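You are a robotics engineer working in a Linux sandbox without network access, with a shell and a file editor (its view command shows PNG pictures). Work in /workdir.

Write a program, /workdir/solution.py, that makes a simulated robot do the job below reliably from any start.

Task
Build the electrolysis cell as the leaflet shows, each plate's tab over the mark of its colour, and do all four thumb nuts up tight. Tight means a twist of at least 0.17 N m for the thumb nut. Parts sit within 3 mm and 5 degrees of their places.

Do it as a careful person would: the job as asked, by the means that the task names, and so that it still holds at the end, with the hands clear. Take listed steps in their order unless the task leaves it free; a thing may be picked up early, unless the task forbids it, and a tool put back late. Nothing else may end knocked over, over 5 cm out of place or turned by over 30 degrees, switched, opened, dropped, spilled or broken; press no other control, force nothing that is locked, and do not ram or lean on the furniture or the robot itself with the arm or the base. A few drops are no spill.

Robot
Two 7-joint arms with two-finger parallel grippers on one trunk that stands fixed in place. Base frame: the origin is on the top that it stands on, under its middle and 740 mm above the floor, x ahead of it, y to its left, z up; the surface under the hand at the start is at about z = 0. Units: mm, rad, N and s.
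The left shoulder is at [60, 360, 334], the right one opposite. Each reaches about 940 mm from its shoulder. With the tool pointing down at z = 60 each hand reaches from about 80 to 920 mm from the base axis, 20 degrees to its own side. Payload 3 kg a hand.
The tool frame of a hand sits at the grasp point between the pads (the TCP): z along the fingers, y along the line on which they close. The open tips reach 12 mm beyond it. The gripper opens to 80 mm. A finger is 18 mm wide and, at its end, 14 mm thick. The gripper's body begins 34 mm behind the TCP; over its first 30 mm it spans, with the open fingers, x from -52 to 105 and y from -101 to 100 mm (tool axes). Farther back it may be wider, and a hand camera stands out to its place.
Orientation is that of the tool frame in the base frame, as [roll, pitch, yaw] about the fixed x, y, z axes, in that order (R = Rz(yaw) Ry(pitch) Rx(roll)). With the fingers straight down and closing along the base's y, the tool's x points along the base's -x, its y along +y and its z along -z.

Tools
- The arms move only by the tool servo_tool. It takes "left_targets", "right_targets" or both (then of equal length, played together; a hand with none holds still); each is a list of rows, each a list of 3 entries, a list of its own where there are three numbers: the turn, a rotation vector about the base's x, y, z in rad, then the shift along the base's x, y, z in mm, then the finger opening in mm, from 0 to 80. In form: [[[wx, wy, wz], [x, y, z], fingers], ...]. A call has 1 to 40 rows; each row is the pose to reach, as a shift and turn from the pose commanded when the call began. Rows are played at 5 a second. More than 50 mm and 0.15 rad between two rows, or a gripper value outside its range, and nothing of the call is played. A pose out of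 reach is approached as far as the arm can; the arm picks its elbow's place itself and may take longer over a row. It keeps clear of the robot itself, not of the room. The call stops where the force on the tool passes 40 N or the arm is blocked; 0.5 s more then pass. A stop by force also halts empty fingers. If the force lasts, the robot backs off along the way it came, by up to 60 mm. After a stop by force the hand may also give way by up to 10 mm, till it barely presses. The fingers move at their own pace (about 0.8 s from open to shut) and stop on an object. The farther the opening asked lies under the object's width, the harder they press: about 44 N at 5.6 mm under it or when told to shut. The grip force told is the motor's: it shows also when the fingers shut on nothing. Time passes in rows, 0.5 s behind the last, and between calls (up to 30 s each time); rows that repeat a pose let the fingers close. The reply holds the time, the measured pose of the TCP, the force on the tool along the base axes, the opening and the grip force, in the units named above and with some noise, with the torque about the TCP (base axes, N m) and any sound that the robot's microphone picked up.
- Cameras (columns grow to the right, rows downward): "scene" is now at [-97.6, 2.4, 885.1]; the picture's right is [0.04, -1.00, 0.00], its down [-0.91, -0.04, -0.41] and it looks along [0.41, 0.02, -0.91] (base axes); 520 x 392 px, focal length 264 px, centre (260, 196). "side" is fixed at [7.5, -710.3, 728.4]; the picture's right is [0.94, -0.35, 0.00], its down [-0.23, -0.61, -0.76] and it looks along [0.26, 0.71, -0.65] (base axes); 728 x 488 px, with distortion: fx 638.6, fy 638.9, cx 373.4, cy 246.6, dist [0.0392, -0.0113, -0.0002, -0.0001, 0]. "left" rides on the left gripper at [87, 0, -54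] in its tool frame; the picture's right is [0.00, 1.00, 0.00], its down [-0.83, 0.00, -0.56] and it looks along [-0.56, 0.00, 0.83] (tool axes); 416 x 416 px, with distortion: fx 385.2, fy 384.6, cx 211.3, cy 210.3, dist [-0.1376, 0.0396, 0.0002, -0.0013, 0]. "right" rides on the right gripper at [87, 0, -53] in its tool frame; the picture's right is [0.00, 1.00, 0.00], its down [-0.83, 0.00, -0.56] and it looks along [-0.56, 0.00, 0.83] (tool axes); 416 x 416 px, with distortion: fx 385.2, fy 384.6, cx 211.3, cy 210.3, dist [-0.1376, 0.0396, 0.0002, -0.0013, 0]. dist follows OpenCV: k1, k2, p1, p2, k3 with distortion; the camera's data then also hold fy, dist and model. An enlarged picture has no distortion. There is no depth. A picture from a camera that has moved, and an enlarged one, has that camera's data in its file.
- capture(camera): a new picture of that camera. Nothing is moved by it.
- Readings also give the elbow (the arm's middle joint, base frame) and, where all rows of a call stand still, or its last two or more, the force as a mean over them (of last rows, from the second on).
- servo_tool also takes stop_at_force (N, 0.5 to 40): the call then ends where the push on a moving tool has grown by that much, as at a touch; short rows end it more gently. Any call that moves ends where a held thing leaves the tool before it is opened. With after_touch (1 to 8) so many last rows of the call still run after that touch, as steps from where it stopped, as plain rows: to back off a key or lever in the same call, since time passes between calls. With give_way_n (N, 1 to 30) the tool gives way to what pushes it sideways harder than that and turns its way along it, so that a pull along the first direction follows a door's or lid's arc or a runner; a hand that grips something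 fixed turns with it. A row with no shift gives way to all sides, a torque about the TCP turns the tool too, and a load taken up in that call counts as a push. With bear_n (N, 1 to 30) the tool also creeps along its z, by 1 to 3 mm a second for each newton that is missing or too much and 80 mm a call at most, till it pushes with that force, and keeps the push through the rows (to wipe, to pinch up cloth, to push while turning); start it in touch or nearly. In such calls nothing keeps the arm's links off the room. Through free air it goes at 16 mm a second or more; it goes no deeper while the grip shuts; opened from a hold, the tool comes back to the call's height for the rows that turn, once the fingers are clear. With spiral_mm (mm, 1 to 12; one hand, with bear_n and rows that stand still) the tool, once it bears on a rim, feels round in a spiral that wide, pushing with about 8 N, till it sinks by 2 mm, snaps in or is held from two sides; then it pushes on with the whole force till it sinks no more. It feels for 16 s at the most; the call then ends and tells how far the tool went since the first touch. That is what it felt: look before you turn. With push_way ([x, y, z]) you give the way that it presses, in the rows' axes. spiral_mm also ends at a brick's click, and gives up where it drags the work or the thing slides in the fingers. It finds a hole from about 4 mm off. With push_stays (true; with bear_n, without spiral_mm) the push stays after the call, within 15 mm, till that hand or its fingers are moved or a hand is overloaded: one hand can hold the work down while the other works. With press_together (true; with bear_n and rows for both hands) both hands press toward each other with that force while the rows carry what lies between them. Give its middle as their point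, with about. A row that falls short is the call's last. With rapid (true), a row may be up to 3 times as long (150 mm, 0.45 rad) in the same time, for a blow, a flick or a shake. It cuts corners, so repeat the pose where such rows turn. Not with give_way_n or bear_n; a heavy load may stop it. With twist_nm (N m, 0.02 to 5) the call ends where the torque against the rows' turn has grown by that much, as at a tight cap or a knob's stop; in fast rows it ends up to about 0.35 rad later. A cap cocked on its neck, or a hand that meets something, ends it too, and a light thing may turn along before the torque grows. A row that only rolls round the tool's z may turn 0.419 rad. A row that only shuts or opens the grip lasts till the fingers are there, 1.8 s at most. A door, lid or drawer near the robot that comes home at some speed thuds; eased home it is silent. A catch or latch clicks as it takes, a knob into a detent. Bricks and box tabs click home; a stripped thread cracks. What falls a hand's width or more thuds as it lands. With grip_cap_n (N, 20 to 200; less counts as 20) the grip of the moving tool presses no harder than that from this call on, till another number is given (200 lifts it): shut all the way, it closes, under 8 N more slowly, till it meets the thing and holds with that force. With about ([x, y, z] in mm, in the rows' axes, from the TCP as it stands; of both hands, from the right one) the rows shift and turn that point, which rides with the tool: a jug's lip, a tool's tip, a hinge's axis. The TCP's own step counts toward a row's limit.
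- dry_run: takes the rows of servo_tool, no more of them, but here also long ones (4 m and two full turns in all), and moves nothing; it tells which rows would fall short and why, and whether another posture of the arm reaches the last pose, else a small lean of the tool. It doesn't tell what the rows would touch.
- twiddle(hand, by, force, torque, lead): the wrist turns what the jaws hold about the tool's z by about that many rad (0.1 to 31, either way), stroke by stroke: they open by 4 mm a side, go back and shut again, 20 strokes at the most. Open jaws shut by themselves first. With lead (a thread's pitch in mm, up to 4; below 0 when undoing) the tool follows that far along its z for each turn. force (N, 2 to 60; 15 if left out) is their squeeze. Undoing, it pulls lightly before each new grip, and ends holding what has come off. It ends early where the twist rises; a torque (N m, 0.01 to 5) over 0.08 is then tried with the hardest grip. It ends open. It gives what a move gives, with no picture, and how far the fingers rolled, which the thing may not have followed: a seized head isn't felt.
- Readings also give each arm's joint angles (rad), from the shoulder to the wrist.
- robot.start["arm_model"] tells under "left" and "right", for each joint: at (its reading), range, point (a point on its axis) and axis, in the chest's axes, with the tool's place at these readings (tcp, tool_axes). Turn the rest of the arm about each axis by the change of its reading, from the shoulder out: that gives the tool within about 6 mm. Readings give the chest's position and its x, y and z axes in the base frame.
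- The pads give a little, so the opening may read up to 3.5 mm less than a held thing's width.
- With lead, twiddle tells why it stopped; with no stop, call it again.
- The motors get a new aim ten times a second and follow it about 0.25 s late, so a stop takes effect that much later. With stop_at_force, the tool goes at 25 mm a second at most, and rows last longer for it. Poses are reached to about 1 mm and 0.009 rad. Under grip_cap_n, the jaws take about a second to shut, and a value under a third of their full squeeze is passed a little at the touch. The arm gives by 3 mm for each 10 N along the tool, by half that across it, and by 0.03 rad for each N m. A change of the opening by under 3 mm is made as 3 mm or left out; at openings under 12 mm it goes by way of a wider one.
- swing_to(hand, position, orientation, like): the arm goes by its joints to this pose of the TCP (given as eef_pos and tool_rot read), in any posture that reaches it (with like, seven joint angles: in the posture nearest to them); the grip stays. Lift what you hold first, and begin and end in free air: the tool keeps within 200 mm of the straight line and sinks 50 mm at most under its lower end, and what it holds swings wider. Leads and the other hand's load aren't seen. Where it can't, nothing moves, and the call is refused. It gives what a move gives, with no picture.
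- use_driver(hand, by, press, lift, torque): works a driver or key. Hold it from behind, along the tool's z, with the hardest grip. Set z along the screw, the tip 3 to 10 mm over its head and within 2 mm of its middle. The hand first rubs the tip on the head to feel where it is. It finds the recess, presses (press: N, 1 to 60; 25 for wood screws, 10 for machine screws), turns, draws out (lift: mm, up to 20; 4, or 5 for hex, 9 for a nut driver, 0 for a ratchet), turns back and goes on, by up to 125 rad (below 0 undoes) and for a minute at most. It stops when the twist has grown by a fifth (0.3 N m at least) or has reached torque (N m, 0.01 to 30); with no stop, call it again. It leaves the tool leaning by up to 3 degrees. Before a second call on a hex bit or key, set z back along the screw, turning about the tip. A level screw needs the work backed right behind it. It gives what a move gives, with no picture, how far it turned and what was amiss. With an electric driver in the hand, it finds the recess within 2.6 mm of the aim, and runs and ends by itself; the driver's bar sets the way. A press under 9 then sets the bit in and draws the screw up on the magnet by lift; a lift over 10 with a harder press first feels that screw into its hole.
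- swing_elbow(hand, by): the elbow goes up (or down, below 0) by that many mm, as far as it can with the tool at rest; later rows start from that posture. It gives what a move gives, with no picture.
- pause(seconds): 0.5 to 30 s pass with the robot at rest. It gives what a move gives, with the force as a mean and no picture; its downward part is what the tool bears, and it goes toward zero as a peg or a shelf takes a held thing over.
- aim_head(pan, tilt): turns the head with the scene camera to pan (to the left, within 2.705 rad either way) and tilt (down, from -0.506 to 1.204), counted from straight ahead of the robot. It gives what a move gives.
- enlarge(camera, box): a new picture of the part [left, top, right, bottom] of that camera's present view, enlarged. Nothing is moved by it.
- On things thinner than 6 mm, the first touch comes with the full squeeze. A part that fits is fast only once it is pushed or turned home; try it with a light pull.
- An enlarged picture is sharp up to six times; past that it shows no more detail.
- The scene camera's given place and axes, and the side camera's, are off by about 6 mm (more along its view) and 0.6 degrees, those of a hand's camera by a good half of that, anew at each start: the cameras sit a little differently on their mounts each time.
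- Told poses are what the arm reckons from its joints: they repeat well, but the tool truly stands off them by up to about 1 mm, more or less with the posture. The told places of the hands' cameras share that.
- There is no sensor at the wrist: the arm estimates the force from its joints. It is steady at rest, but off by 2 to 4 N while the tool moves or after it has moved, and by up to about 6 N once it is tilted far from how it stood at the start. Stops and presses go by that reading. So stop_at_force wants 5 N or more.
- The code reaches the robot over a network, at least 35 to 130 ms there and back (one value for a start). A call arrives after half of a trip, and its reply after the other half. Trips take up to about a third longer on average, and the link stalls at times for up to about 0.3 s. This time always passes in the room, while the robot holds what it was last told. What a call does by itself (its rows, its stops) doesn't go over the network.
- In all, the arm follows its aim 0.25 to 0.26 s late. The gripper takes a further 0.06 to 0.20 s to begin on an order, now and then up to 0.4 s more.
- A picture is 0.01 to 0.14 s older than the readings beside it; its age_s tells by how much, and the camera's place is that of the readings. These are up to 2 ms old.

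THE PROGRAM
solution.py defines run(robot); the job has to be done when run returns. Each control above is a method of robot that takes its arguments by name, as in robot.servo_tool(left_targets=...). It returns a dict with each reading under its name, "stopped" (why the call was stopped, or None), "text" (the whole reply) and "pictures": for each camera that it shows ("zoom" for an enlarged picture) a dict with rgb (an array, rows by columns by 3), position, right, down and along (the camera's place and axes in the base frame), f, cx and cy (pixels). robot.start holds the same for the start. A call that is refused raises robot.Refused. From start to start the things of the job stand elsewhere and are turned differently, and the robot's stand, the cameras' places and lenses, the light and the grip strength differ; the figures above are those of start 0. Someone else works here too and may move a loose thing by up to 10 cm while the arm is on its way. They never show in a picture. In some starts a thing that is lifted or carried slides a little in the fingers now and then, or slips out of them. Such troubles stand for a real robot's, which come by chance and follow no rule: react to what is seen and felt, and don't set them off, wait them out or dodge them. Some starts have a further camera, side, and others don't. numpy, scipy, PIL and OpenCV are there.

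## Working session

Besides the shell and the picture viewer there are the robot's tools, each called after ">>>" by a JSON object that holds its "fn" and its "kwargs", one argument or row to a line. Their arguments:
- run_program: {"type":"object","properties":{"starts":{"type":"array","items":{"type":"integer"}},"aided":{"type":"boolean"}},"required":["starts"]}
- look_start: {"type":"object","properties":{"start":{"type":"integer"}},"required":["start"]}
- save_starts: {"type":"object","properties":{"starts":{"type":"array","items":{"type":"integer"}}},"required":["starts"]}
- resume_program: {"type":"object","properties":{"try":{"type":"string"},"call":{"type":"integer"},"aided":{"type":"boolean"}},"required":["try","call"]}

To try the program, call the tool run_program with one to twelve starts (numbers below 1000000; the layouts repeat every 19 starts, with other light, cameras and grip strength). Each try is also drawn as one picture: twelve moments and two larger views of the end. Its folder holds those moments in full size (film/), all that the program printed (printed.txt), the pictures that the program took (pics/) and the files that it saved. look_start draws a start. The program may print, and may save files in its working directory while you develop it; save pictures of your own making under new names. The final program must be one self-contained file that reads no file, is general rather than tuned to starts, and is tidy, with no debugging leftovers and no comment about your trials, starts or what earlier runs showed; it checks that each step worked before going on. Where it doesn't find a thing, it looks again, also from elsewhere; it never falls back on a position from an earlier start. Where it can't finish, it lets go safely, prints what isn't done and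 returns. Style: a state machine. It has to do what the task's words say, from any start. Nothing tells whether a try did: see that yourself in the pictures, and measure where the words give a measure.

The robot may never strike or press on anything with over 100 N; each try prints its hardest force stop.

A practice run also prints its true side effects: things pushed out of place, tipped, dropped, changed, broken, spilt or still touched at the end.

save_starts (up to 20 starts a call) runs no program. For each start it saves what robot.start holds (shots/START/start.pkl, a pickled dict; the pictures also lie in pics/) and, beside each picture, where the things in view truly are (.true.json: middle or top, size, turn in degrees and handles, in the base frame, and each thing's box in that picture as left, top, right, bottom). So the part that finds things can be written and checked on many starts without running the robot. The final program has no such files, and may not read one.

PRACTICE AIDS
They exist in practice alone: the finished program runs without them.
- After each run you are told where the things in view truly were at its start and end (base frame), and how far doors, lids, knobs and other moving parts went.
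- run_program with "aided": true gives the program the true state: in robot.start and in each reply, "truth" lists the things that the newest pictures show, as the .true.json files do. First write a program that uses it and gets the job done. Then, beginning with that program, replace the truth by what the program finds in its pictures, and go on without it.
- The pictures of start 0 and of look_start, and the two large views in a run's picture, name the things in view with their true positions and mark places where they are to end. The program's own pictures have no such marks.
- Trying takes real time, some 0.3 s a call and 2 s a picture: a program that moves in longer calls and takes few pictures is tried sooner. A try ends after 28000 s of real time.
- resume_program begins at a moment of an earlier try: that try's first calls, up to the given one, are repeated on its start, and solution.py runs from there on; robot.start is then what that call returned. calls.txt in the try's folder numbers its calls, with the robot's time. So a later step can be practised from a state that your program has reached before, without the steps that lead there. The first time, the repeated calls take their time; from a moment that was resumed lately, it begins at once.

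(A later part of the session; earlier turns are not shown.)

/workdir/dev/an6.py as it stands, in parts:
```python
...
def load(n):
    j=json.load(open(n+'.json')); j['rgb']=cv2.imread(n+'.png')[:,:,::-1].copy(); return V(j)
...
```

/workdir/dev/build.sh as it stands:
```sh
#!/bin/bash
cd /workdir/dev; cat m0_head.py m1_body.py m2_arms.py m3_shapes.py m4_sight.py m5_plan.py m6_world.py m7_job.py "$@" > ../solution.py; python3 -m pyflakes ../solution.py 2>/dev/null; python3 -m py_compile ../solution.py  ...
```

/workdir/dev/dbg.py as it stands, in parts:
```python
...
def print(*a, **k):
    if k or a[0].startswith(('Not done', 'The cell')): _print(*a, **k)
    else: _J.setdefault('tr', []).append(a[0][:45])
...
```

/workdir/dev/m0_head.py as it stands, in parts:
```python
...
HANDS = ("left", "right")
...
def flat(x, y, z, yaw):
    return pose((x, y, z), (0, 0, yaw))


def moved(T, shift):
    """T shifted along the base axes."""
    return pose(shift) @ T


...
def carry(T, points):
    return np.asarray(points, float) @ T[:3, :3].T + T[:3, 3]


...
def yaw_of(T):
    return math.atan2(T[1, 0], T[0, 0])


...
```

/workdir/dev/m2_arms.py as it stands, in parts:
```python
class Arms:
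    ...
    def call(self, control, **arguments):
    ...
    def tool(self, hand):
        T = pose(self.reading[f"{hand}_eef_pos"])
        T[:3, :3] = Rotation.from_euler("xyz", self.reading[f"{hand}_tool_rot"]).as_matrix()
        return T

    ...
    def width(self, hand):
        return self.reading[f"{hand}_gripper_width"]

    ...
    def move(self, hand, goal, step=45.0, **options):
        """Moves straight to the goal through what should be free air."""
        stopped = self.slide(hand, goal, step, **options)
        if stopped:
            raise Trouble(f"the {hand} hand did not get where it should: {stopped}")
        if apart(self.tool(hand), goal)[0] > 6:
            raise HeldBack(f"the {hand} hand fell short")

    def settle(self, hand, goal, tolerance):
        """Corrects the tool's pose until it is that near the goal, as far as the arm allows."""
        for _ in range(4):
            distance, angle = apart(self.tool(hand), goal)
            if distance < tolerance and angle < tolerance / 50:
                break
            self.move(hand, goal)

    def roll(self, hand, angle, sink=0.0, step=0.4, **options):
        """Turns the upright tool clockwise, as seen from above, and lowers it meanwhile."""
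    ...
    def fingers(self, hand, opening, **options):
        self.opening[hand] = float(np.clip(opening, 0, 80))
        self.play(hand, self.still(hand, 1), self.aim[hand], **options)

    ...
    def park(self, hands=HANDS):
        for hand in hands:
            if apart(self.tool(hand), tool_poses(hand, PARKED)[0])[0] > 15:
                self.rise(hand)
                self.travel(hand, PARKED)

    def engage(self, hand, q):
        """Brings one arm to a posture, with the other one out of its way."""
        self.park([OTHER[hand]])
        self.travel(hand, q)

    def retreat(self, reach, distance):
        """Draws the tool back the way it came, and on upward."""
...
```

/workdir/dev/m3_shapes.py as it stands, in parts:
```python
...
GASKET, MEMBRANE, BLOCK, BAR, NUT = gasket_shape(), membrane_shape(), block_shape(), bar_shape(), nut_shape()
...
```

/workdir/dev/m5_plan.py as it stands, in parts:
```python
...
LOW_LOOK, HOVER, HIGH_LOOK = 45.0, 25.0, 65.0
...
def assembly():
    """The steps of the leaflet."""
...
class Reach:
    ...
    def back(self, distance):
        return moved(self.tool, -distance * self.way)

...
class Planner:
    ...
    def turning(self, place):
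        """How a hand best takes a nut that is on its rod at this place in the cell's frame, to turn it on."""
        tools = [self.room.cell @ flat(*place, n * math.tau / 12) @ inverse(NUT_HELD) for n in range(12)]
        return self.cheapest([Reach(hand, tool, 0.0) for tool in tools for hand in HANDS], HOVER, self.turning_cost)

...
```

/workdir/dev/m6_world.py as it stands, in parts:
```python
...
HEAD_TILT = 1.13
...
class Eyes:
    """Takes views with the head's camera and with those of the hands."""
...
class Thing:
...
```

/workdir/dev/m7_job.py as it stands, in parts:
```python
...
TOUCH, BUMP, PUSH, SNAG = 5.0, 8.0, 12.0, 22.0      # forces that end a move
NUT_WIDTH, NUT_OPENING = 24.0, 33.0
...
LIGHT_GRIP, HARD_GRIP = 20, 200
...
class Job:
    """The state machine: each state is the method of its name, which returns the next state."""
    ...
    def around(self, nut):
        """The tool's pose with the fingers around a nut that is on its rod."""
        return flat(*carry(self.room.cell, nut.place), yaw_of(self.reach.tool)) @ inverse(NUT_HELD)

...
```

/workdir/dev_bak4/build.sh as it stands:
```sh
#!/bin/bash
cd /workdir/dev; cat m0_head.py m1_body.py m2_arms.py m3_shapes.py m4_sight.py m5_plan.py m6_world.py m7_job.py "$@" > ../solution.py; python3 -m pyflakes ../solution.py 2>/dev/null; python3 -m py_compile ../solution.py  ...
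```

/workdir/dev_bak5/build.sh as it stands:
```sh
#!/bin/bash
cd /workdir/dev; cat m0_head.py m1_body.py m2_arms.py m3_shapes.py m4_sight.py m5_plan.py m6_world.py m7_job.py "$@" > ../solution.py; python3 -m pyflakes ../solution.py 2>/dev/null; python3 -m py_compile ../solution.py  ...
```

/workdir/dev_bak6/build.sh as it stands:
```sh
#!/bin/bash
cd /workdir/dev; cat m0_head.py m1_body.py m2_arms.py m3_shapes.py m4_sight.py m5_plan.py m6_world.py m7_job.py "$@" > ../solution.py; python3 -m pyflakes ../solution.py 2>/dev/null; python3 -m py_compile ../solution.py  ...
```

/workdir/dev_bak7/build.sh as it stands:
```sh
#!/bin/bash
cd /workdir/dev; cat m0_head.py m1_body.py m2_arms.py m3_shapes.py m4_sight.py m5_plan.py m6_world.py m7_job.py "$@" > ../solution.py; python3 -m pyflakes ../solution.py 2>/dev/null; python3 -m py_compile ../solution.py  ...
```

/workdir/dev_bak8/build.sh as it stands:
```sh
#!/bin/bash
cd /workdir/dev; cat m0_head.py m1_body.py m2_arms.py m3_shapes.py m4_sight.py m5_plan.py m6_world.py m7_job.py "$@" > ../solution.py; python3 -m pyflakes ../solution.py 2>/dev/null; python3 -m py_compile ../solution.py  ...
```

```bash
cd /workdir; ls runs/049_start200 | head -20; tail -5 runs/049_start200/calls.txt | cut -c1-300; cat runs/049_start200/printed.txt; sed -n 1872,1890p solution.py; sed -n 1290,1425p solution.py; sed -n 1608,1770p solution.py
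```

```text
calls.txt
film
film.png
pics
printed.txt
solution.py
1114 1451.7 s servo_tool
1115 1452.8 s servo_tool
1116 1454.0 s servo_tool
1117 1455.4 s swing_to
1118 1458.7 s swing_to
CARRY: the part slipped out of the fingers
The cell is built and its four nuts are tight.
        slack = (0.3, 0.3, 5, 0.02, 0.02, 0.02) if shape is NUT else (0.7, 0.7, 5, 0.1, 0.1, 0.02)
        T, score = best_fit(off_the_table(shape), starts, [view], slack, 2.5)
        return T if score > 0.48 else None


# ---------------------------------------------------------------- the job

TOUCH, BUMP, PUSH, SNAG = 5.0, 8.0, 12.0, 22.0      # forces that end a move
NUT_WIDTH, NUT_OPENING = 24.0, 33.0
NUT_TRAVEL = 5.5        # from where a nut rests on its thread to its seat; a turn takes it 1 mm down
NUT_LOOSE = 0.2         # how far above its seat a nut is run down before any is tightened
LIGHT_GRIP, HARD_GRIP = 20, 200
LEVERED = 0.85          # how far a nut's knurls part the jaws as these slip on it
FEELING_TURN = 0.13     # the turn between two readings of the jaws
SLIP_TURN = 1.3         # the jaws slip on a tight nut within this turn
TURNS_AT_TIGHTENING = 36
STEEP = 0.32            # from this slope between the fingers on, a sheet on a floor tends to slip under them
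TROUBLES_PER_STEP = 20

        return level if all(self.leeway([quarter]) < 4.5 for quarter in quarters) else None


@dataclass
class Step:
    """A part of the cell and its seats in the cell's frame, which differ only by the part's symmetry."""
    shape: Shape
    seats: list
    guide_top: float    # the top of the pins or rods that it goes on
    highest: float      # how far above its seat they guide it well enough to let it go


def assembly():
    """The steps of the leaflet."""
    steps, foot = [], STACK_FOOT
    for shape, yaws in ((GASKET, (0, 1)), (ANODE, (1,)), (MEMBRANE, (0, 1)), (CATHODE, (0,)),
                        (GASKET, (0, 1)), (BLOCK, (0, 1))):
        half = shape.half[2]
        steps.append(Step(shape, [flat(0, 0, foot + half, yaw * math.pi) for yaw in yaws], PIN_TOP, PIN_TOP - 5 - foot))
        foot += 2 * half
    for x in (ROD_X, -ROD_X):
        steps.append(Step(BAR, [flat(x, 0, foot + 4, yaw * math.pi / 2) for yaw in (1, -1)], ROD_TOP, 9))
    for x, y in RODS:
        steps.append(Step(NUT, [flat(x, y, NUT_SEAT, yaw * math.pi / 6) for yaw in range(12)], ROD_TOP, 1))
    return steps


def tidied(shape, T):
    """The same pose by the part's symmetry: face up, or for a nut with its y level."""
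    if shape is NUT:
        return T @ flat(0, 0, 0, math.atan2(T[2, 1], T[2, 0]))
    return T @ DOWN if T[2, 2] < 0 else T


@dataclass
class Reach:
    """A pose of a hand's tool, the way in which the tool comes to it, and the posture above it."""
    hand: str
    tool: np.ndarray
    cost: float
    way: np.ndarray = field(default_factory=DOWNWARD.copy)
    width: float = 0.0      # of the part between the fingers
    opening: float = 0.0    # of the fingers around it
    on_floor: bool = False
    shift: np.ndarray = None    # the way along which shut fingers then move the part
    high: np.ndarray = None

    def back(self, distance):
        return moved(self.tool, -distance * self.way)

    def alike(self, other):
        return (other is not None and self.hand == other.hand and (self.shift is None) == (other.shift is None)
                and math.dist(self.tool[:3, 3], other.tool[:3, 3]) < 25
                and (self.tool[:3, :3] * other.tool[:3, :3]).sum() > 1 + 2 * math.cos(0.25))

    def same_spots(self, other):
        """Whether the fingers, of either hand, come down at the same spots."""
        return math.dist(self.tool[:2, 3], other.tool[:2, 3]) < 7 and abs(self.tool[:3, 1] @ other.tool[:3, 1]) > 0.95


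class Planner:
    """Chooses how parts are taken, put on the cell and set down."""

    def __init__(self, room, joints):
        self.room, self.joints = room, joints
        self.failed, self.outlooks = [], []     # what not to try again in the same way

    def cheapest(self, options, distance, extra=None, like=None):
        """The option that costs least with its posture, of those that the tool can draw back from.

        Options like an earlier plan are favoured, and those like a failed one are shunned.
        """
        for option in options:
            option.cost += sum(1.5 * option.alike(other) + 2 * option.same_spots(other) for other in self.failed)
            option.cost -= 1.5 * option.alike(like)
        best = None
        for option in sorted(options, key=lambda entry: entry.cost):
            limit = best.cost - 0.1 if best else math.inf
            if option.cost >= limit:
                break
            q, cost = self.room.posture(option.hand, option.tool, self.joints(option.hand))
            cost += option.cost
            if extra and cost < limit:
                cost += extra(option, q)
            if cost >= limit:
                continue
            low = self.room.glide(option.hand, q, option.back(distance))
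            high = None if low is None else self.room.above(option.hand, low, HIGH_LOOK)
            if high is not None:
                best = replace(option, cost=cost, high=high)
        return best

    def lookout(self, point, distance):
        """A hand's pose for a look at the point from that far, or None."""
        choices = []
        for hand, yaw, lean in itertools.product(HANDS, np.arange(12) * math.tau / 12, (0, -0.3, 0.3)):
            tool = flat(0, 0, 0, yaw) @ DOWN @ pose(turn=(0, lean, 0))
            tool[:3, 3] = point - tool[:3, :3] @ (CAMERA_PLACE + distance * CAMERA_SIGHT)
            q, cost = self.room.posture(hand, tool, self.joints(hand), travelling=True)
            if q is not None and not hidden(carry(tool, CAMERA_PLACE), point[None], LEAFLET.bulk(self.room.leaflet))[0]:
                again = sum(apart(tool, seen)[0] < 100 and apart(tool, seen)[1] < 1.2 for seen in self.outlooks)
                choices.append(Reach(hand, tool, cost + abs(lean + 0.15) + 3 * again, high=q))
        best = min(choices, key=lambda choice: choice.cost, default=None)
        self.outlooks += [best.tool] if best else []
        return best

    def circuit(self, hand, stations):
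        """Postures for looks at the cell from these stations, turned to the side that suits the arm best."""
        rounds = [[self.room.posture(hand, flat(*self.room.cell[:3, 3], n * math.tau / 8) @ station @ DOWN, None, True)
                   for station in stations] for n in range(8)]
        best = min(rounds, key=lambda stops: sum(min(cost, 20) for _, cost in stops))
        return [q for q, _ in best if q is not None]

    def placing(self, step, hand, held, width, clutter, like=None):
        """How the hand, with the part at held in its frame, puts it on the cell; None if it can't."""
        if held[2, 2] > (NUT_UPRIGHT if step.shape is NUT else -0.85):
            return None
        if step.shape is NUT:
            held = pose(held[:3, 3]) @ DOWN
        options = []
        for seat in step.seats:
            tool = self.room.cell @ seat @ inverse(held)
            lift = max(0, -clutter.leeway(gripper(tool, width, width + RELEASE)))
            if lift <= step.highest:
                options.append(Reach(hand, moved(tool, (0, 0, lift)), 0.04 * lift, width=width))
        return self.cheapest(options, HOVER, self.turning_cost if step.shape is NUT else None, like)

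    def turning_cost(self, option, q):
        forth = self.room.roll_range(option.hand, q)[1]
        return math.inf if forth < 1.2 else 0.8 * max(0, STROKE - forth)

    def turning(self, place):
        """How a hand best takes a nut that is on its rod at this place in the cell's frame, to turn it on."""
        tools = [self.room.cell @ flat(*place, n * math.tau / 12) @ inverse(NUT_HELD) for n in range(12)]
        return self.cheapest([Reach(hand, tool, 0.0) for tool in tools for hand in HANDS], HOVER, self.turning_cost)

ROBOT_FEET = (((0, 0), 55), ((60, 360), 100), ((60, -360), 100))    # middles and radii
CALIBRATION_VIEWS = [flat(25, 0, 185, -1.2), flat(25, 0, 185, 1.2), flat(85, 15, 185, 0), flat(15, -15, 125, 0)]


class Eyes:
    """Takes views with the head's camera and with those of the hands."""

    def __init__(self, arms):
        self.arms = arms
        self.cameras = {name: Camera() for name in ("scene", *HANDS)}
        self.seats = {hand: inverse(arms.tool(hand)) @ told_pose(arms.reading["pictures"][hand]) for hand in HANDS}

    def look(self, hand):
        self.arms.call("pause", seconds=0.5)
        picture = self.arms.call("capture", camera=hand)["pictures"][hand]
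        tool, gap = self.arms.tool(hand), self.arms.width(hand) / 2
        pad = gap + 1.5 if self.arms.squeezing(hand) else gap - 2
        fingers = [box((-12, 12), (side * pad, side * (gap + 32)), (-34, 14)).at(tool) for side in (-1, 1)]
        return View(self.cameras[hand], [picture], fingers, told=tool @ self.seats[hand])

    def overview(self, pan):
        """The table and the leaflet from the head, pieced together from enlarged pictures."""
        self.arms.park()
        self.arms.call("aim_head", pan=pan, tilt=HEAD_TILT)
        whole = self.arms.call("capture", camera="scene")["pictures"]["scene"]
        tiles = []
        for xs, ys in itertools.product(((-20, 330), (330, 760)), ((-600, -200), (-200, 200), (200, 600))):
            top = LEAFLET_HEIGHT if xs[0] > 0 and sum(ys) == 0 else 0
            seen = carry(inverse(told_pose(whole)), box(xs, ys, (0, top)).corners())
            pixels = seen[:, :2] / seen[:, 2:] * whole["f"] + (whole["cx"], whole["cy"])
            frame = np.r_[np.maximum(pixels.min(0) - 2, 0), np.minimum(pixels.max(0) + 2, whole["rgb"].shape[1::-1])]
            tiles.append(self.arms.call("enlarge", camera="scene", box=[int(n) for n in frame])["pictures"]["zoom"])
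        return View(self.cameras["scene"], tiles, focal=950)


@dataclass(eq=False)
class Thing:
    shape: Shape
    pose: np.ndarray = None     # None while it is not known
    seen_close: bool = False
    missed_grips: int = 0
    leads: list = field(default_factory=list)   # where to search for it while it is missing
    portrait: View = None       # of a fixture, the first view in which a hand's camera found it

    @property
    def place(self):
        return self.pose[:3, 3]


class CellLost(Trouble):
    """A hand's camera does not show the cell where it was."""


def off_the_table(shape):
    """The shape as it looks before other things: the clear block shows its tint only against the table."""
    return shape.without_colours() if shape is BLOCK else shape


def sliding_along(eye, T, rise):
    """T raised by that much along the line of sight from the eye."""
    sight = eye - T[:3, 3]
    return moved(T, sight * rise / sight[2])


def standing(eye, T):
    """The pose T, seen from the eye, of a thing that stands on the table."""
    return flat(*sliding_along(eye, T, -T[2, 3])[:3, 3], yaw_of(T))


def bulk_of(things):
    return [solid for thing in things if thing.pose is not None for solid in thing.shape.bulk(thing.pose)]


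def outside(points, circles):
    """Which points lie, seen from above, in none of the circles."""
    free = np.ones(np.shape(points)[:-1], bool)
    for middle, radius in circles:
        free &= np.linalg.norm(points[..., :2] - middle[:2], axis=-1) > radius
    return free


def off_the_feet(points):
    """The level shift that takes the points out from under the robot's feet, which overhang."""
    shift = np.zeros(3)
    for middle, radius in ROBOT_FEET:
        nearest = min(points[:, :2] - middle, key=np.linalg.norm)
        shift[:2] += nearest * max(0, (radius + 8) / np.linalg.norm(nearest) - 1)
    return shift


def table_places(height, step):
    places = grid((*TABLE_AREA[0], height), TABLE_AREA[1], step)
    return places[outside(places, ROBOT_FEET)]


class World:
    """Where the things are, as far as the views have shown it."""

    def __init__(self, room):
        self.room = room
        self.leaflet, self.trays = Thing(LEAFLET), [Thing(SHEET_TRAY), Thing(BAR_TRAY)]
        self.loose = [Thing(step.shape) for step in assembly()]
        self.built = []     # with their poses in the cell's frame
        self.mirages = []   # things from the head's views that a closer look did not bear out

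    def known(self, without=None):
        return [thing for thing in self.loose if thing.pose is not None and thing is not without]

    def unknown(self, shape):
        return [thing for thing in self.loose if thing.pose is None and thing.shape is shape]

    def forget(self, part):
        if not part.seen_close:
            self.mirages.append(replace(part))
        part.pose, part.seen_close, part.leads = None, False, [np.r_[part.place[:2], 10]]

    def built_things(self):
        return [Thing(thing.shape, self.room.cell @ thing.pose) for thing in self.built]

    def on_cell(self, T):
        return math.dist(T[:2, 3], self.room.cell[:2, 3]) < 60 and T[2, 3] > STACK_FOOT

    def cell_boxes(self):
        """The cell as far as it is built, and the leaflet."""
        return (bulk_of([Thing(CELL, self.room.cell)] + self.built_things())
                + [solid.grown(3) for solid in bulk_of([self.leaflet])])

    def boxes(self, without=None):
        return self.cell_boxes() + bulk_of(self.trays + self.known(without))

    def cell_clutter(self):
        return Clutter(self.cell_boxes(), self.room.cell[:3, 3])

    # -- from the head

    def find_cell(self, view):
        """Finds the leaflet and the cell's base."""
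        if self.leaflet.pose is None:
            T, score = search(LEAFLET, view, grid((520, 0, 0), (130, 250), 6), 2, 0.2)[0]
            if score < 0.4:
                raise Trouble("the leaflet is not to be seen")
            self.leaflet.pose = self.room.leaflet = standing(view.eye, T)
        shape = CELL.with_parts(self.built, (BAR, NUT))
        T, score = search(shape, view.without(bulk_of([self.leaflet])), table_places(0, 7), 3)[0]
        if score < 0.3:
            raise Trouble("the cell's base is not to be seen")
        self.room.cell = standing(view.eye, T)

    def survey(self, view):
        """Finds the trays and parts whose places are not known."""
        view = view.without([solid.grown(3) for solid in bulk_of([self.leaflet] + self.built_things())])
        for tray in self.trays:
            if tray.pose is None:
                T, score = search(tray.shape, view, table_places(0, 7), 2, 0.2)[0]
                tray.pose = standing(view.eye, T) if score > 0.3 else None
        for shape in (GASKET, ANODE, MEMBRANE, CATHODE, BAR, NUT, BLOCK):
            missing = self.unknown(shape)
            if missing:
                taken = self.rivals(shape) + [thing for thing in self.mirages if thing.shape is shape]
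                if shape is BLOCK:
                    taken += [Thing(CELL, self.room.cell)] + [t for t in self.known() if t.shape not in (BAR, NUT)]
                places = table_places(12, 5 if shape in (BAR, NUT) else 7)
                for part, (T, score) in zip(missing, self.candidates(shape, view, places, len(missing), taken)):
```

```bash
cd /workdir; ls shots | head -30; python3 -c "
import json,glob
f=sorted(glob.glob('shots/*/pics/*scene*.true.json'))[0]
d=json.load(open(f))
for t in (d if isinstance(d,list) else d.get('things',d)):
    print(t)
" | cut -c1-400
```

```text
0
1
10
11
12
13
14
15
16
17
18
2
3
4
5
6
7
8
9
{'name': 'cell base', 'centre': [238.0, 20.0, 40.0], 'size': [160.0, 120.0, 80.0], 'yaw': 27.0, 'tilt': 0, 'foot_top_z': [0.0, 80.0], 'box': [235, 187, 285, 239]}
{'name': 'cell gasket', 'centre': [261.0, 337.0, 20.0], 'size': [92.0, 56.0, 3.0], 'yaw': -95.0, 'tilt': 0, 'foot_top_z': [18.0, 21.0], 'box': [156, 192, 185, 210]}
{'name': 'anode plate', 'centre': [373.0, 211.0, 20.0], 'size': [116.0, 56.0, 3.0], 'yaw': -86.0, 'tilt': 0, 'foot_top_z': [18.0, 21.0], 'box': [194, 168, 226, 182]}
{'name': 'membrane frame', 'centre': [345.0, 342.0, 20.0], 'size': [92.0, 56.0, 4.0], 'yaw': -100.0, 'tilt': 0, 'foot_top_z': [18.0, 22.0], 'box': [159, 171, 188, 189]}
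{'name': 'cathode plate', 'centre': [274.0, 203.0, 20.0], 'size': [116.0, 56.0, 3.0], 'yaw': -99.0, 'tilt': 0, 'foot_top_z': [18.0, 21.0], 'box': [191, 189, 225, 208]}
{'name': 'cell gasket', 'centre': [459.0, 220.0, 14.0], 'size': [92.0, 56.0, 3.0], 'yaw': -96.0, 'tilt': 17, 'foot_top_z': [4.0, 24.0], 'box': [197, 150, 223, 162]}
{'name': 'top cell block', 'centre': [141.0, -165.0, 9.0], 'size': [122.0, 56.0, 18.0], 'yaw': 157.0, 'tilt': 0, 'foot_top_z': [0.0, 18.0], 'box': [300, 223, 326, 260]}
{'name': 'clamp bar', 'centre': [423.0, -236.0, 17.0], 'size': [16.0, 100.0, 8.0], 'yaw': -85.0, 'tilt': 10, 'foot_top_z': [4.0, 29.0], 'box': [325, 158, 334, 179]}
{'name': 'clamp bar', 'centre': [388.0, -291.0, 18.0], 'size': [16.0, 100.0, 8.0], 'yaw': -89.0, 'tilt': 0, 'foot_top_z': [14.0, 22.0], 'box': [341, 164, 349, 189]}
{'name': 'thumb nut', 'centre': [289.0, -126.0, 8.0], 'size': [22.0, 22.0, 15.0], 'yaw': -18.0, 'tilt': 0, 'foot_top_z': [0.0, 15.0], 'box': [297, 196, 304, 204]}
{'name': 'thumb nut', 'centre': [592.0, -280.0, 8.0], 'size': [22.0, 22.0, 15.0], 'yaw': 4.0, 'tilt': 0, 'foot_top_z': [0.0, 15.0], 'box': [334, 130, 340, 136]}
{'name': 'thumb nut', 'centre': [468.0, -192.0, 12.0], 'size': [22.0, 22.0, 15.0], 'yaw': 135.0, 'tilt': 0, 'foot_top_z': [4.0, 19.0], 'box': [313, 155, 320, 161]}
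{'name': 'thumb nut', 'centre': [415.0, -329.0, 12.0], 'size': [22.0, 22.0, 15.0], 'yaw': 168.0, 'tilt': 0, 'foot_top_z': [4.0, 19.0], 'box': [350, 168, 358, 175]}
{'name': 'leaflet', 'centre': [634.0, -1.0, 133.0], 'size': [420.0, 193.0, 265.0], 'yaw': -89.0, 'tilt': 0, 'foot_top_z': [0.0, 265.0], 'box': [209, 58, 334, 144]}
```

```bash
cd /workdir; cat > dev/measure.py <<'EOF'


def run(robot):
    """Measuring only: loads each nut of a finished cell in the tightening way and reads twist and turn."""
    np.set_printoptions(precision=2, suppress=True, linewidth=200)
    def init(self, arms):
        self.arms = arms
    Eyes.__init__ = init
    job = Job(robot); arms, W = job.arms, job.world
    for h in HANDS: arms.opening[h] = float(arms.width(h))
    arms.call("aim_head", pan=0.0, tilt=HEAD_TILT)
    truth = arms.call("capture", camera="scene")["truth"]
    base = next(t for t in truth if t["name"] == "cell base")
    leaf = next(t for t in truth if t["name"] == "leaflet")
    job.room.cell = flat(*base["centre"][:2], 0, math.radians(base["yaw"]))
    job.room.leaflet = W.leaflet.pose = flat(*leaf["centre"], math.radians(leaf["yaw"])) @ flat(0, -96.5, -133, math.pi / 2)
    W.built = [Thing(s.shape, s.seats[0]) for s in assembly()]; W.loose = []
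    def nut_truth(hand, place):
        ts = [t for t in arms.call("capture", camera=hand)["truth"] if t["name"] == "thumb nut"]
        return min(ts, key=lambda t: math.dist(t["centre"][:2], place[:2]))
    for nut in [t for t in W.built if t.shape is NUT]:
        job.reach = job.planner.turning(nut.place); hand = job.hand
        arms.engage(hand, job.reach.high)
        arms.fingers(hand, NUT_OPENING)
        arms.move(hand, job.reach.back(HOVER + 10), step=25)
        place = carry(job.room.cell, nut.place)
        t0 = nut_truth(hand, place)
        goal = job.around(nut); goal[:2, 3] += (np.array(t0["centre"][:2]) - place[:2]) / 2
        arms.settle(hand, moved(goal, (0, 0, HOVER - 5)), 1.0)
        arms.move(hand, goal, step=5, stop_at_force=BUMP)
        arms.settle(hand, goal, 0.4)
        arms.fingers(hand, 0, grip_cap_n=HARD_GRIP)
        arms.call("pause", seconds=0.6)
        r = arms.reading; M0 = np.array(r[hand + "_moment"])[2]; y0 = yaw_of(arms.tool(hand)); grip = r[hand + "_gripper_force"]
        log, top = [], 0.0
        for n in range(30):
            arms.roll(hand, 0.012)
            arms.call("pause", seconds=0.5)
            M = arms.reading[hand + "_moment"][2] - M0; top = max(top, M)
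            log.append("%.2f/%.1f" % (M, arms.width(hand)))
            if M >= 0.24: break
        turned = math.degrees((y0 - yaw_of(arms.tool(hand)) + math.pi) % math.tau - math.pi)
        arms.fingers(hand, NUT_OPENING)
        arms.move(hand, moved(arms.aim[hand], (0, 0, HOVER + 10)), step=12)
        t1 = nut_truth(hand, place)
        print("nut", t0["centre"], hand, "grip", grip, "M0", M0, "max twist %.2f" % top, "wrist %.1f deg" % turned, "nut yaw", t0["yaw"], "->", t1["yaw"])
        print("    ", " ".join(log))
        arms.retreat(job.reach, 5)
    arms.park()
EOF
dev/build.sh measure.py
```

```text
2518 ../solution.py
```

>>> {"fn": "resume_program", "kwargs": {
  "try": "049_start200",
  "call": 1118,
  "aided": true
}}

```text
start 200: the program crashed; ended at 1460 s after 2 calls; force stops 0; side effects: none; picture: runs/050_start200/film.png
truly, at the start (base frame, mm): cell base middle [200.0, 37.0, 40.0], turned 8.0 degrees; cell gasket middle [267.0, 345.0, 20.0], turned -98.0 degrees; anode plate middle [366.0, 207.0, 20.0], turned -74.0 degrees; membrane frame middle [366.0, 343.0, 20.0], turned -99.0 degrees; cathode plate middle [265.0, 193.0, 20.0], turned -90.0 degrees; cell gasket middle [468.0, 192.0, 20.0], turned -88.0 degrees; top cell block middle [161.0, -217.0, 9.0], turned -27.0 degrees; clamp bar middle [399.0, -193.0, 18.0], turned -85.0 degrees; clamp bar middle [432.0, -237.0, 15.0], turned -93.0 degrees; thumb nut middle [468.0, -27.0, 8.0], turned 45.0 degrees; thumb nut middle [356.0, -384.0, 8.0], turned 20.0 degrees; thumb nut middle [320.0, 29.0, 8.0], turned 148.0 degrees; thumb nut middle [411.0, 2.0, 8.0], turned -5.0 degrees; leaflet middle [629.0, 0.0, 133.0], turned -90.0 degrees
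truly, at the end (base frame, mm): cell base middle [200.0, 35.0, 40.0], turned 8.0 degrees; cell gasket middle [200.0, 35.0, 44.0], turned -173.0 degrees; anode plate middle [189.0, 33.0, 34.0], turned 8.0 degrees; membrane frame middle [200.0, 35.0, 38.0], turned -173.0 degrees; cathode plate middle [212.0, 36.0, 41.0], turned 8.0 degrees; cell gasket middle [200.0, 35.0, 31.0], turned 7.0 degrees; top cell block middle [200.0, 35.0, 55.0], turned 8.0 degrees; clamp bar middle [175.0, 31.0, 68.0], turned 7.0 degrees; clamp bar middle [225.0, 38.0, 68.0], turned 8.0 degrees; thumb nut middle [180.0, -8.0, 79.0], turned -129.0 degrees; thumb nut middle [231.0, -2.0, 79.0], turned -34.0 degrees; thumb nut middle [169.0, 71.0, 79.0], turned 169.0 degrees; thumb nut middle [221.0, 78.0, 79.0], turned 121.0 degrees
Traceback (most recent call last):
  File "solution.py", line 2483, in run
    leaf = next(t for t in truth if t["name"] == "leaflet")
StopIteration
```

```bash
cd /workdir; python3 - <<'EOF'
s=open('dev/measure.py').read()
s=s.replace('''next(t for t in truth if t["name"] == "leaflet")''','''next((t for t in truth if t["name"] == "leaflet"), dict(centre=[615, 0, 133], yaw=-90))''')
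open('dev/measure.py','w').write(s)
EOF
dev/build.sh measure.py
```

```text
2518 ../solution.py
```

>>> {"fn": "resume_program", "kwargs": {
  "try": "049_start200",
  "call": 1118,
  "aided": true
}}

```text
start 200: the program ran to its end; ended at 1703 s after 260 calls; force stops 0; side effects: none; picture: runs/051_start200/film.png
truly, at the start (base frame, mm): cell base middle [200.0, 37.0, 40.0], turned 8.0 degrees; cell gasket middle [267.0, 345.0, 20.0], turned -98.0 degrees; anode plate middle [366.0, 207.0, 20.0], turned -74.0 degrees; membrane frame middle [366.0, 343.0, 20.0], turned -99.0 degrees; cathode plate middle [265.0, 193.0, 20.0], turned -90.0 degrees; cell gasket middle [468.0, 192.0, 20.0], turned -88.0 degrees; top cell block middle [161.0, -217.0, 9.0], turned -27.0 degrees; clamp bar middle [399.0, -193.0, 18.0], turned -85.0 degrees; clamp bar middle [432.0, -237.0, 15.0], turned -93.0 degrees; thumb nut middle [468.0, -27.0, 8.0], turned 45.0 degrees; thumb nut middle [356.0, -384.0, 8.0], turned 20.0 degrees; thumb nut middle [320.0, 29.0, 8.0], turned 148.0 degrees; thumb nut middle [411.0, 2.0, 8.0], turned -5.0 degrees; leaflet middle [629.0, 0.0, 133.0], turned -90.0 degrees
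truly, at the end (base frame, mm): cell base middle [200.0, 35.0, 40.0], turned 8.0 degrees; cell gasket middle [200.0, 35.0, 44.0], turned -173.0 degrees; anode plate middle [189.0, 33.0, 34.0], turned 8.0 degrees; membrane frame middle [200.0, 35.0, 38.0], turned -173.0 degrees; cathode plate middle [212.0, 36.0, 41.0], turned 8.0 degrees; cell gasket middle [200.0, 35.0, 31.0], turned 7.0 degrees; top cell block middle [200.0, 35.0, 55.0], turned 8.0 degrees; clamp bar middle [175.0, 31.0, 68.0], turned 7.0 degrees; clamp bar middle [225.0, 38.0, 68.0], turned 7.0 degrees; thumb nut middle [180.0, -8.0, 79.0], turned -129.0 degrees; thumb nut middle [231.0, -1.0, 79.0], turned -40.0 degrees; thumb nut middle [169.0, 71.0, 79.0], turned 169.0 degrees; thumb nut middle [221.0, 78.0, 79.0], turned 123.0 degrees
nut [221.0, 78.0, 79.0] right grip 23.7 M0 -0.07 max twist 0.29 wrist 20.2 deg nut yaw 121.0 -> 123.0
     0.08/23.0 0.10/23.0 0.07/23.0 0.00/23.0 0.04/23.0 -0.05/23.0 -0.10/23.0 -0.05/23.0 -0.02/23.0 -0.07/23.0 -0.05/23.0 0.00/22.6 0.06/22.6 -0.12/22.6 -0.05/22.6 -0.03/22.6 -0.04/22.6 -0.10/22.6 -0.08/22.2 -0.10/22.2 -0.05/22.2 -0.05/22.2 -0.05/22.2 -0.12/21.8 -0.04/21.8 -0.04/21.8 0.11/21.4 0.16/21.4 0.14/21.4 0.29/21.4
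nut [180.0, -8.0, 79.0] right grip 24.1 M0 -0.19 max twist 0.29 wrist 2.3 deg nut yaw -129.0 -> -129.0
     0.07/21.4 0.22/21.4 0.22/21.4 0.29/21.4
nut [231.0, -1.0, 79.0] right grip 23.9 M0 0.0 max twist 0.11 wrist 20.4 deg nut yaw -34.0 -> -40.0
     0.01/21.8 0.02/21.8 0.10/21.8 0.02/21.8 -0.01/21.8 0.03/21.8 0.01/21.8 0.03/21.8 0.03/21.8 0.09/22.2 0.03/22.2 0.09/22.2 0.11/22.2 0.07/22.2 0.07/22.2 0.03/22.2 0.00/22.2 0.00/22.6 0.03/22.6 0.01/22.6 0.07/22.6 -0.05/22.6 0.01/22.6 -0.02/22.6 -0.02/22.6 -0.05/22.6 -0.02/22.6 -0.06/23.0 -0.01/23.0 0.00/23.0
nut [169.0, 71.0, 79.0] right grip 23.6 M0 0.04 max twist 0.11 wrist 20.2 deg nut yaw 169.0 -> 169.0
     0.09/23.0 0.08/23.0 0.03/22.6 0.02/23.0 0.00/22.6 -0.06/22.6 -0.13/22.6 -0.11/22.6 -0.15/22.6 -0.08/22.6 -0.06/22.6 -0.05/22.6 -0.06/22.2 -0.08/22.2 -0.10/22.2 -0.12/22.2 -0.05/21.8 -0.09/21.8 -0.07/21.8 -0.11/21.8 -0.14/21.4 -0.13/21.4 -0.06/21.4 -0.04/21.4 -0.05/21.4 -0.04/21.4 0.06/21.4 0.01/21.4 0.11/21.4 0.08/21.4
```

```bash
cd /workdir; cat > dev/measure.py <<'EOF'


def measure(job, truth_cell):
    """Measuring only: loads each nut of a finished cell in the tightening way and reads twist and turn."""
    arms, W = job.arms, job.world
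    def nut_truth(hand, place):
        ts = [t for t in arms.call("capture", camera=hand)["truth"] if t["name"] == "thumb nut"]
        return min(ts, key=lambda t: math.dist(t["centre"][:2], place[:2]))
    def twist(hand, n):
        return float(np.mean([arms.call("pause", seconds=0.5)[hand + "_moment"][2] for _ in range(n)]))
    for nut in [t for t in W.built if t.shape is NUT]:
        job.reach = job.planner.turning(nut.place); hand = job.hand
        arms.engage(hand, job.reach.high)
        arms.fingers(hand, NUT_OPENING)
        arms.move(hand, job.reach.back(HOVER + 10), step=25)
        place = carry(job.room.cell, nut.place)
        t0 = nut_truth(hand, place)
        goal = job.around(nut)
        if truth_cell: goal[:2, 3] += (np.array(t0["centre"][:2]) - place[:2]) / 2
        off = (yaw_of(goal) - math.radians(t0["yaw"])) % (math.pi / 4)
        goal = goal @ flat(0, 0, 0, off - 0.012)
        arms.settle(hand, moved(goal, (0, 0, HOVER - 5)), 1.0)
        arms.move(hand, goal, step=5, stop_at_force=BUMP)
        arms.settle(hand, goal, 0.4)
        M0 = twist(hand, 5)
        arms.fingers(hand, 0, grip_cap_n=HARD_GRIP)
        grip, log, loads = arms.reading[hand + "_gripper_force"], [], []
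        for n in range(10):
            arms.roll(hand, 0.012)
            loads.append(twist(hand, 3))
            log.append("%.2f/%.1f" % (loads[-1] - M0, arms.width(hand)))
            if loads[-1] - M0 >= 0.22: break
        held = twist(hand, 4)
        arms.fingers(hand, NUT_OPENING)
        M1 = twist(hand, 5)
        arms.move(hand, moved(arms.aim[hand], (0, 0, HOVER + 10)), step=12)
        t1 = nut_truth(hand, place)
        print("MEASURE nut", t0["centre"], hand, "grip", grip, "zero %.2f %.2f" % (M0, M1), "held %.2f N m" % (held - (M0 + M1) / 2),
              "nut turned %d deg" % ((t0["yaw"] - t1["yaw"] + 180) % 360 - 180), "|", " ".join(log))
        arms.retreat(job.reach, 5)
    arms.park()
EOF
cat > dev/measure_resume.py <<'EOF'


def run(robot):
    def init(self, arms):
        self.arms = arms
    Eyes.__init__ = init
    job = Job(robot); arms, W = job.arms, job.world
    for h in HANDS: arms.opening[h] = float(arms.width(h))
    truth = arms.call("capture", camera="scene")["truth"]
    base = next(t for t in truth if t["name"] == "cell base")
    job.room.cell = flat(*base["centre"][:2], 0, math.radians(base["yaw"]))
    job.room.leaflet = W.leaflet.pose = flat(615, 0, 133, -math.pi / 2) @ flat(0, -96.5, -133, math.pi / 2)
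    W.built = [Thing(s.shape, s.seats[0]) for s in assembly()]; W.loose = []
    measure(job, True)
EOF
dev/build.sh measure.py measure_resume.py
```

```text
2524 ../solution.py
```

>>> {"fn": "resume_program", "kwargs": {
  "try": "049_start200",
  "call": 1118,
  "aided": true
}}

```text
start 200: the program ran to its end; ended at 1725 s after 259 calls; force stops 0; side effects: none; picture: runs/052_start200/film.png
truly, at the start (base frame, mm): cell base middle [200.0, 37.0, 40.0], turned 8.0 degrees; cell gasket middle [267.0, 345.0, 20.0], turned -98.0 degrees; anode plate middle [366.0, 207.0, 20.0], turned -74.0 degrees; membrane frame middle [366.0, 343.0, 20.0], turned -99.0 degrees; cathode plate middle [265.0, 193.0, 20.0], turned -90.0 degrees; cell gasket middle [468.0, 192.0, 20.0], turned -88.0 degrees; top cell block middle [161.0, -217.0, 9.0], turned -27.0 degrees; clamp bar middle [399.0, -193.0, 18.0], turned -85.0 degrees; clamp bar middle [432.0, -237.0, 15.0], turned -93.0 degrees; thumb nut middle [468.0, -27.0, 8.0], turned 45.0 degrees; thumb nut middle [356.0, -384.0, 8.0], turned 20.0 degrees; thumb nut middle [320.0, 29.0, 8.0], turned 148.0 degrees; thumb nut middle [411.0, 2.0, 8.0], turned -5.0 degrees; leaflet middle [629.0, 0.0, 133.0], turned -90.0 degrees
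truly, at the end (base frame, mm): cell base middle [200.0, 35.0, 40.0], turned 8.0 degrees; cell gasket middle [200.0, 35.0, 44.0], turned -173.0 degrees; anode plate middle [189.0, 33.0, 34.0], turned 8.0 degrees; membrane frame middle [200.0, 35.0, 38.0], turned -173.0 degrees; cathode plate middle [212.0, 36.0, 41.0], turned 8.0 degrees; cell gasket middle [200.0, 35.0, 31.0], turned 7.0 degrees; top cell block middle [200.0, 35.0, 55.0], turned 8.0 degrees; clamp bar middle [175.0, 31.0, 68.0], turned 7.0 degrees; clamp bar middle [225.0, 38.0, 68.0], turned 7.0 degrees; thumb nut middle [180.0, -8.0, 79.0], turned -133.0 degrees; thumb nut middle [231.0, -1.0, 79.0], turned -38.0 degrees; thumb nut middle [169.0, 71.0, 79.0], turned 165.0 degrees; thumb nut middle [221.0, 78.0, 79.0], turned 120.0 degrees
MEASURE nut [221.0, 78.0, 79.0] right grip 24.0 zero -0.10 -0.06 held 0.14 N m nut turned 1 deg | 0.08/21.4 0.11/21.4 0.19/21.4 0.16/21.4 0.23/21.4
MEASURE nut [180.0, -8.0, 79.0] right grip 23.9 zero -0.12 -0.12 held 0.15 N m nut turned 4 deg | 0.09/21.4 0.13/21.4 0.08/21.4 0.08/21.4 0.12/21.4 0.15/21.4 0.13/21.4 0.20/21.4 0.17/21.4 0.16/21.4
MEASURE nut [231.0, -2.0, 79.0] right grip 23.8 zero -0.06 -0.10 held 0.16 N m nut turned 4 deg | 0.13/21.4 0.15/21.4 0.17/21.4 0.14/21.4 0.13/21.4 0.11/21.4 0.14/21.4 0.10/21.4 0.14/21.8 0.14/21.8
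MEASURE nut [169.0, 71.0, 79.0] right grip 24.7 zero -0.04 -0.09 held 0.15 N m nut turned 4 deg | 0.08/21.4 0.07/21.4 0.10/21.4 0.13/21.4 0.19/21.4 0.13/21.4 0.15/21.4 0.10/21.4 0.11/21.8 0.13/21.8
```

```bash
cd /workdir; for f in runs/*/log.txt; do if grep -q "^TIGHTEN" $f; then echo $f $(grep -c "^TIGHTEN" $f) $(grep "'grip_cap_n': 200" $f | sed 's/.* g \([0-9.]*\) F.*/\1/' | sort -n | awk '{a[NR]=$1} END {print a[int(NR/2)+1]}'); fi; done
```

```text
runs/023_start3/log.txt 26
runs/023_start4/log.txt 16
runs/023_start6/log.txt 15
runs/025_start0/log.txt 36 44.0
runs/025_start13/log.txt 36 31.0
runs/025_start15/log.txt 36 42.1
runs/025_start17/log.txt 36 39.0
runs/025_start4/log.txt 36 29.0
runs/027_start18/log.txt 16 29.1
runs/027_start20/log.txt 12 35.1
runs/027_start21/log.txt 12 23.2
runs/027_start22/log.txt 12 43.0
runs/027_start24/log.txt 12 42.0
runs/027_start25/log.txt 13 34.9
runs/029_start39/log.txt 12 26.1
runs/029_start40/log.txt 16 36.9
runs/029_start41/log.txt 12 35.9
runs/029_start43/log.txt 12 22.1
runs/029_start44/log.txt 12 28.0
runs/032_start45/log.txt 12 44.1
runs/032_start50/log.txt 12 41.1
runs/033_start57/log.txt 15 21.1
runs/033_start61/log.txt 20 40.1
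runs/033_start65/log.txt 11 41.9
runs/033_start66/log.txt 12 32.2
runs/033_start67/log.txt 12 38.0
runs/033_start75/log.txt 12 22.0
runs/034_start58/log.txt 12 28.0
runs/034_start70/log.txt 12 44.2
runs/034_start71/log.txt 12 32.0
runs/034_start72/log.txt 12 23.2
runs/034_start73/log.txt 12 40.8
runs/034_start74/log.txt 12 44.0
runs/034_start94/log.txt 12 22.1
runs/035_start68/log.txt 15 32.1
runs/035_start76/log.txt 16 42.1
runs/035_start78/log.txt 16 31.2
runs/035_start79/log.txt 12 43.0
runs/035_start82/log.txt 12 24.1
runs/035_start83/log.txt 12 35.9
runs/035_start84/log.txt 12 38.0
runs/035_start85/log.txt 17 44.1
runs/035_start86/log.txt 12 23.9
runs/035_start87/log.txt 16 38.9
runs/044_start113/log.txt 16 35.1
runs/044_start77/log.txt 16 41.9
runs/044_start81/log.txt 12 26.9
runs/044_start88/log.txt 12 39.1
runs/044_start89/log.txt 12 41.0
runs/044_start90/log.txt 12 28.1
runs/044_start91/log.txt 12 22.9
runs/044_start92/log.txt 12 28.0
runs/044_start93/log.txt 12 27.0
runs/044_start98/log.txt 11 37.0
runs/044_start99/log.txt 15 42.0
```

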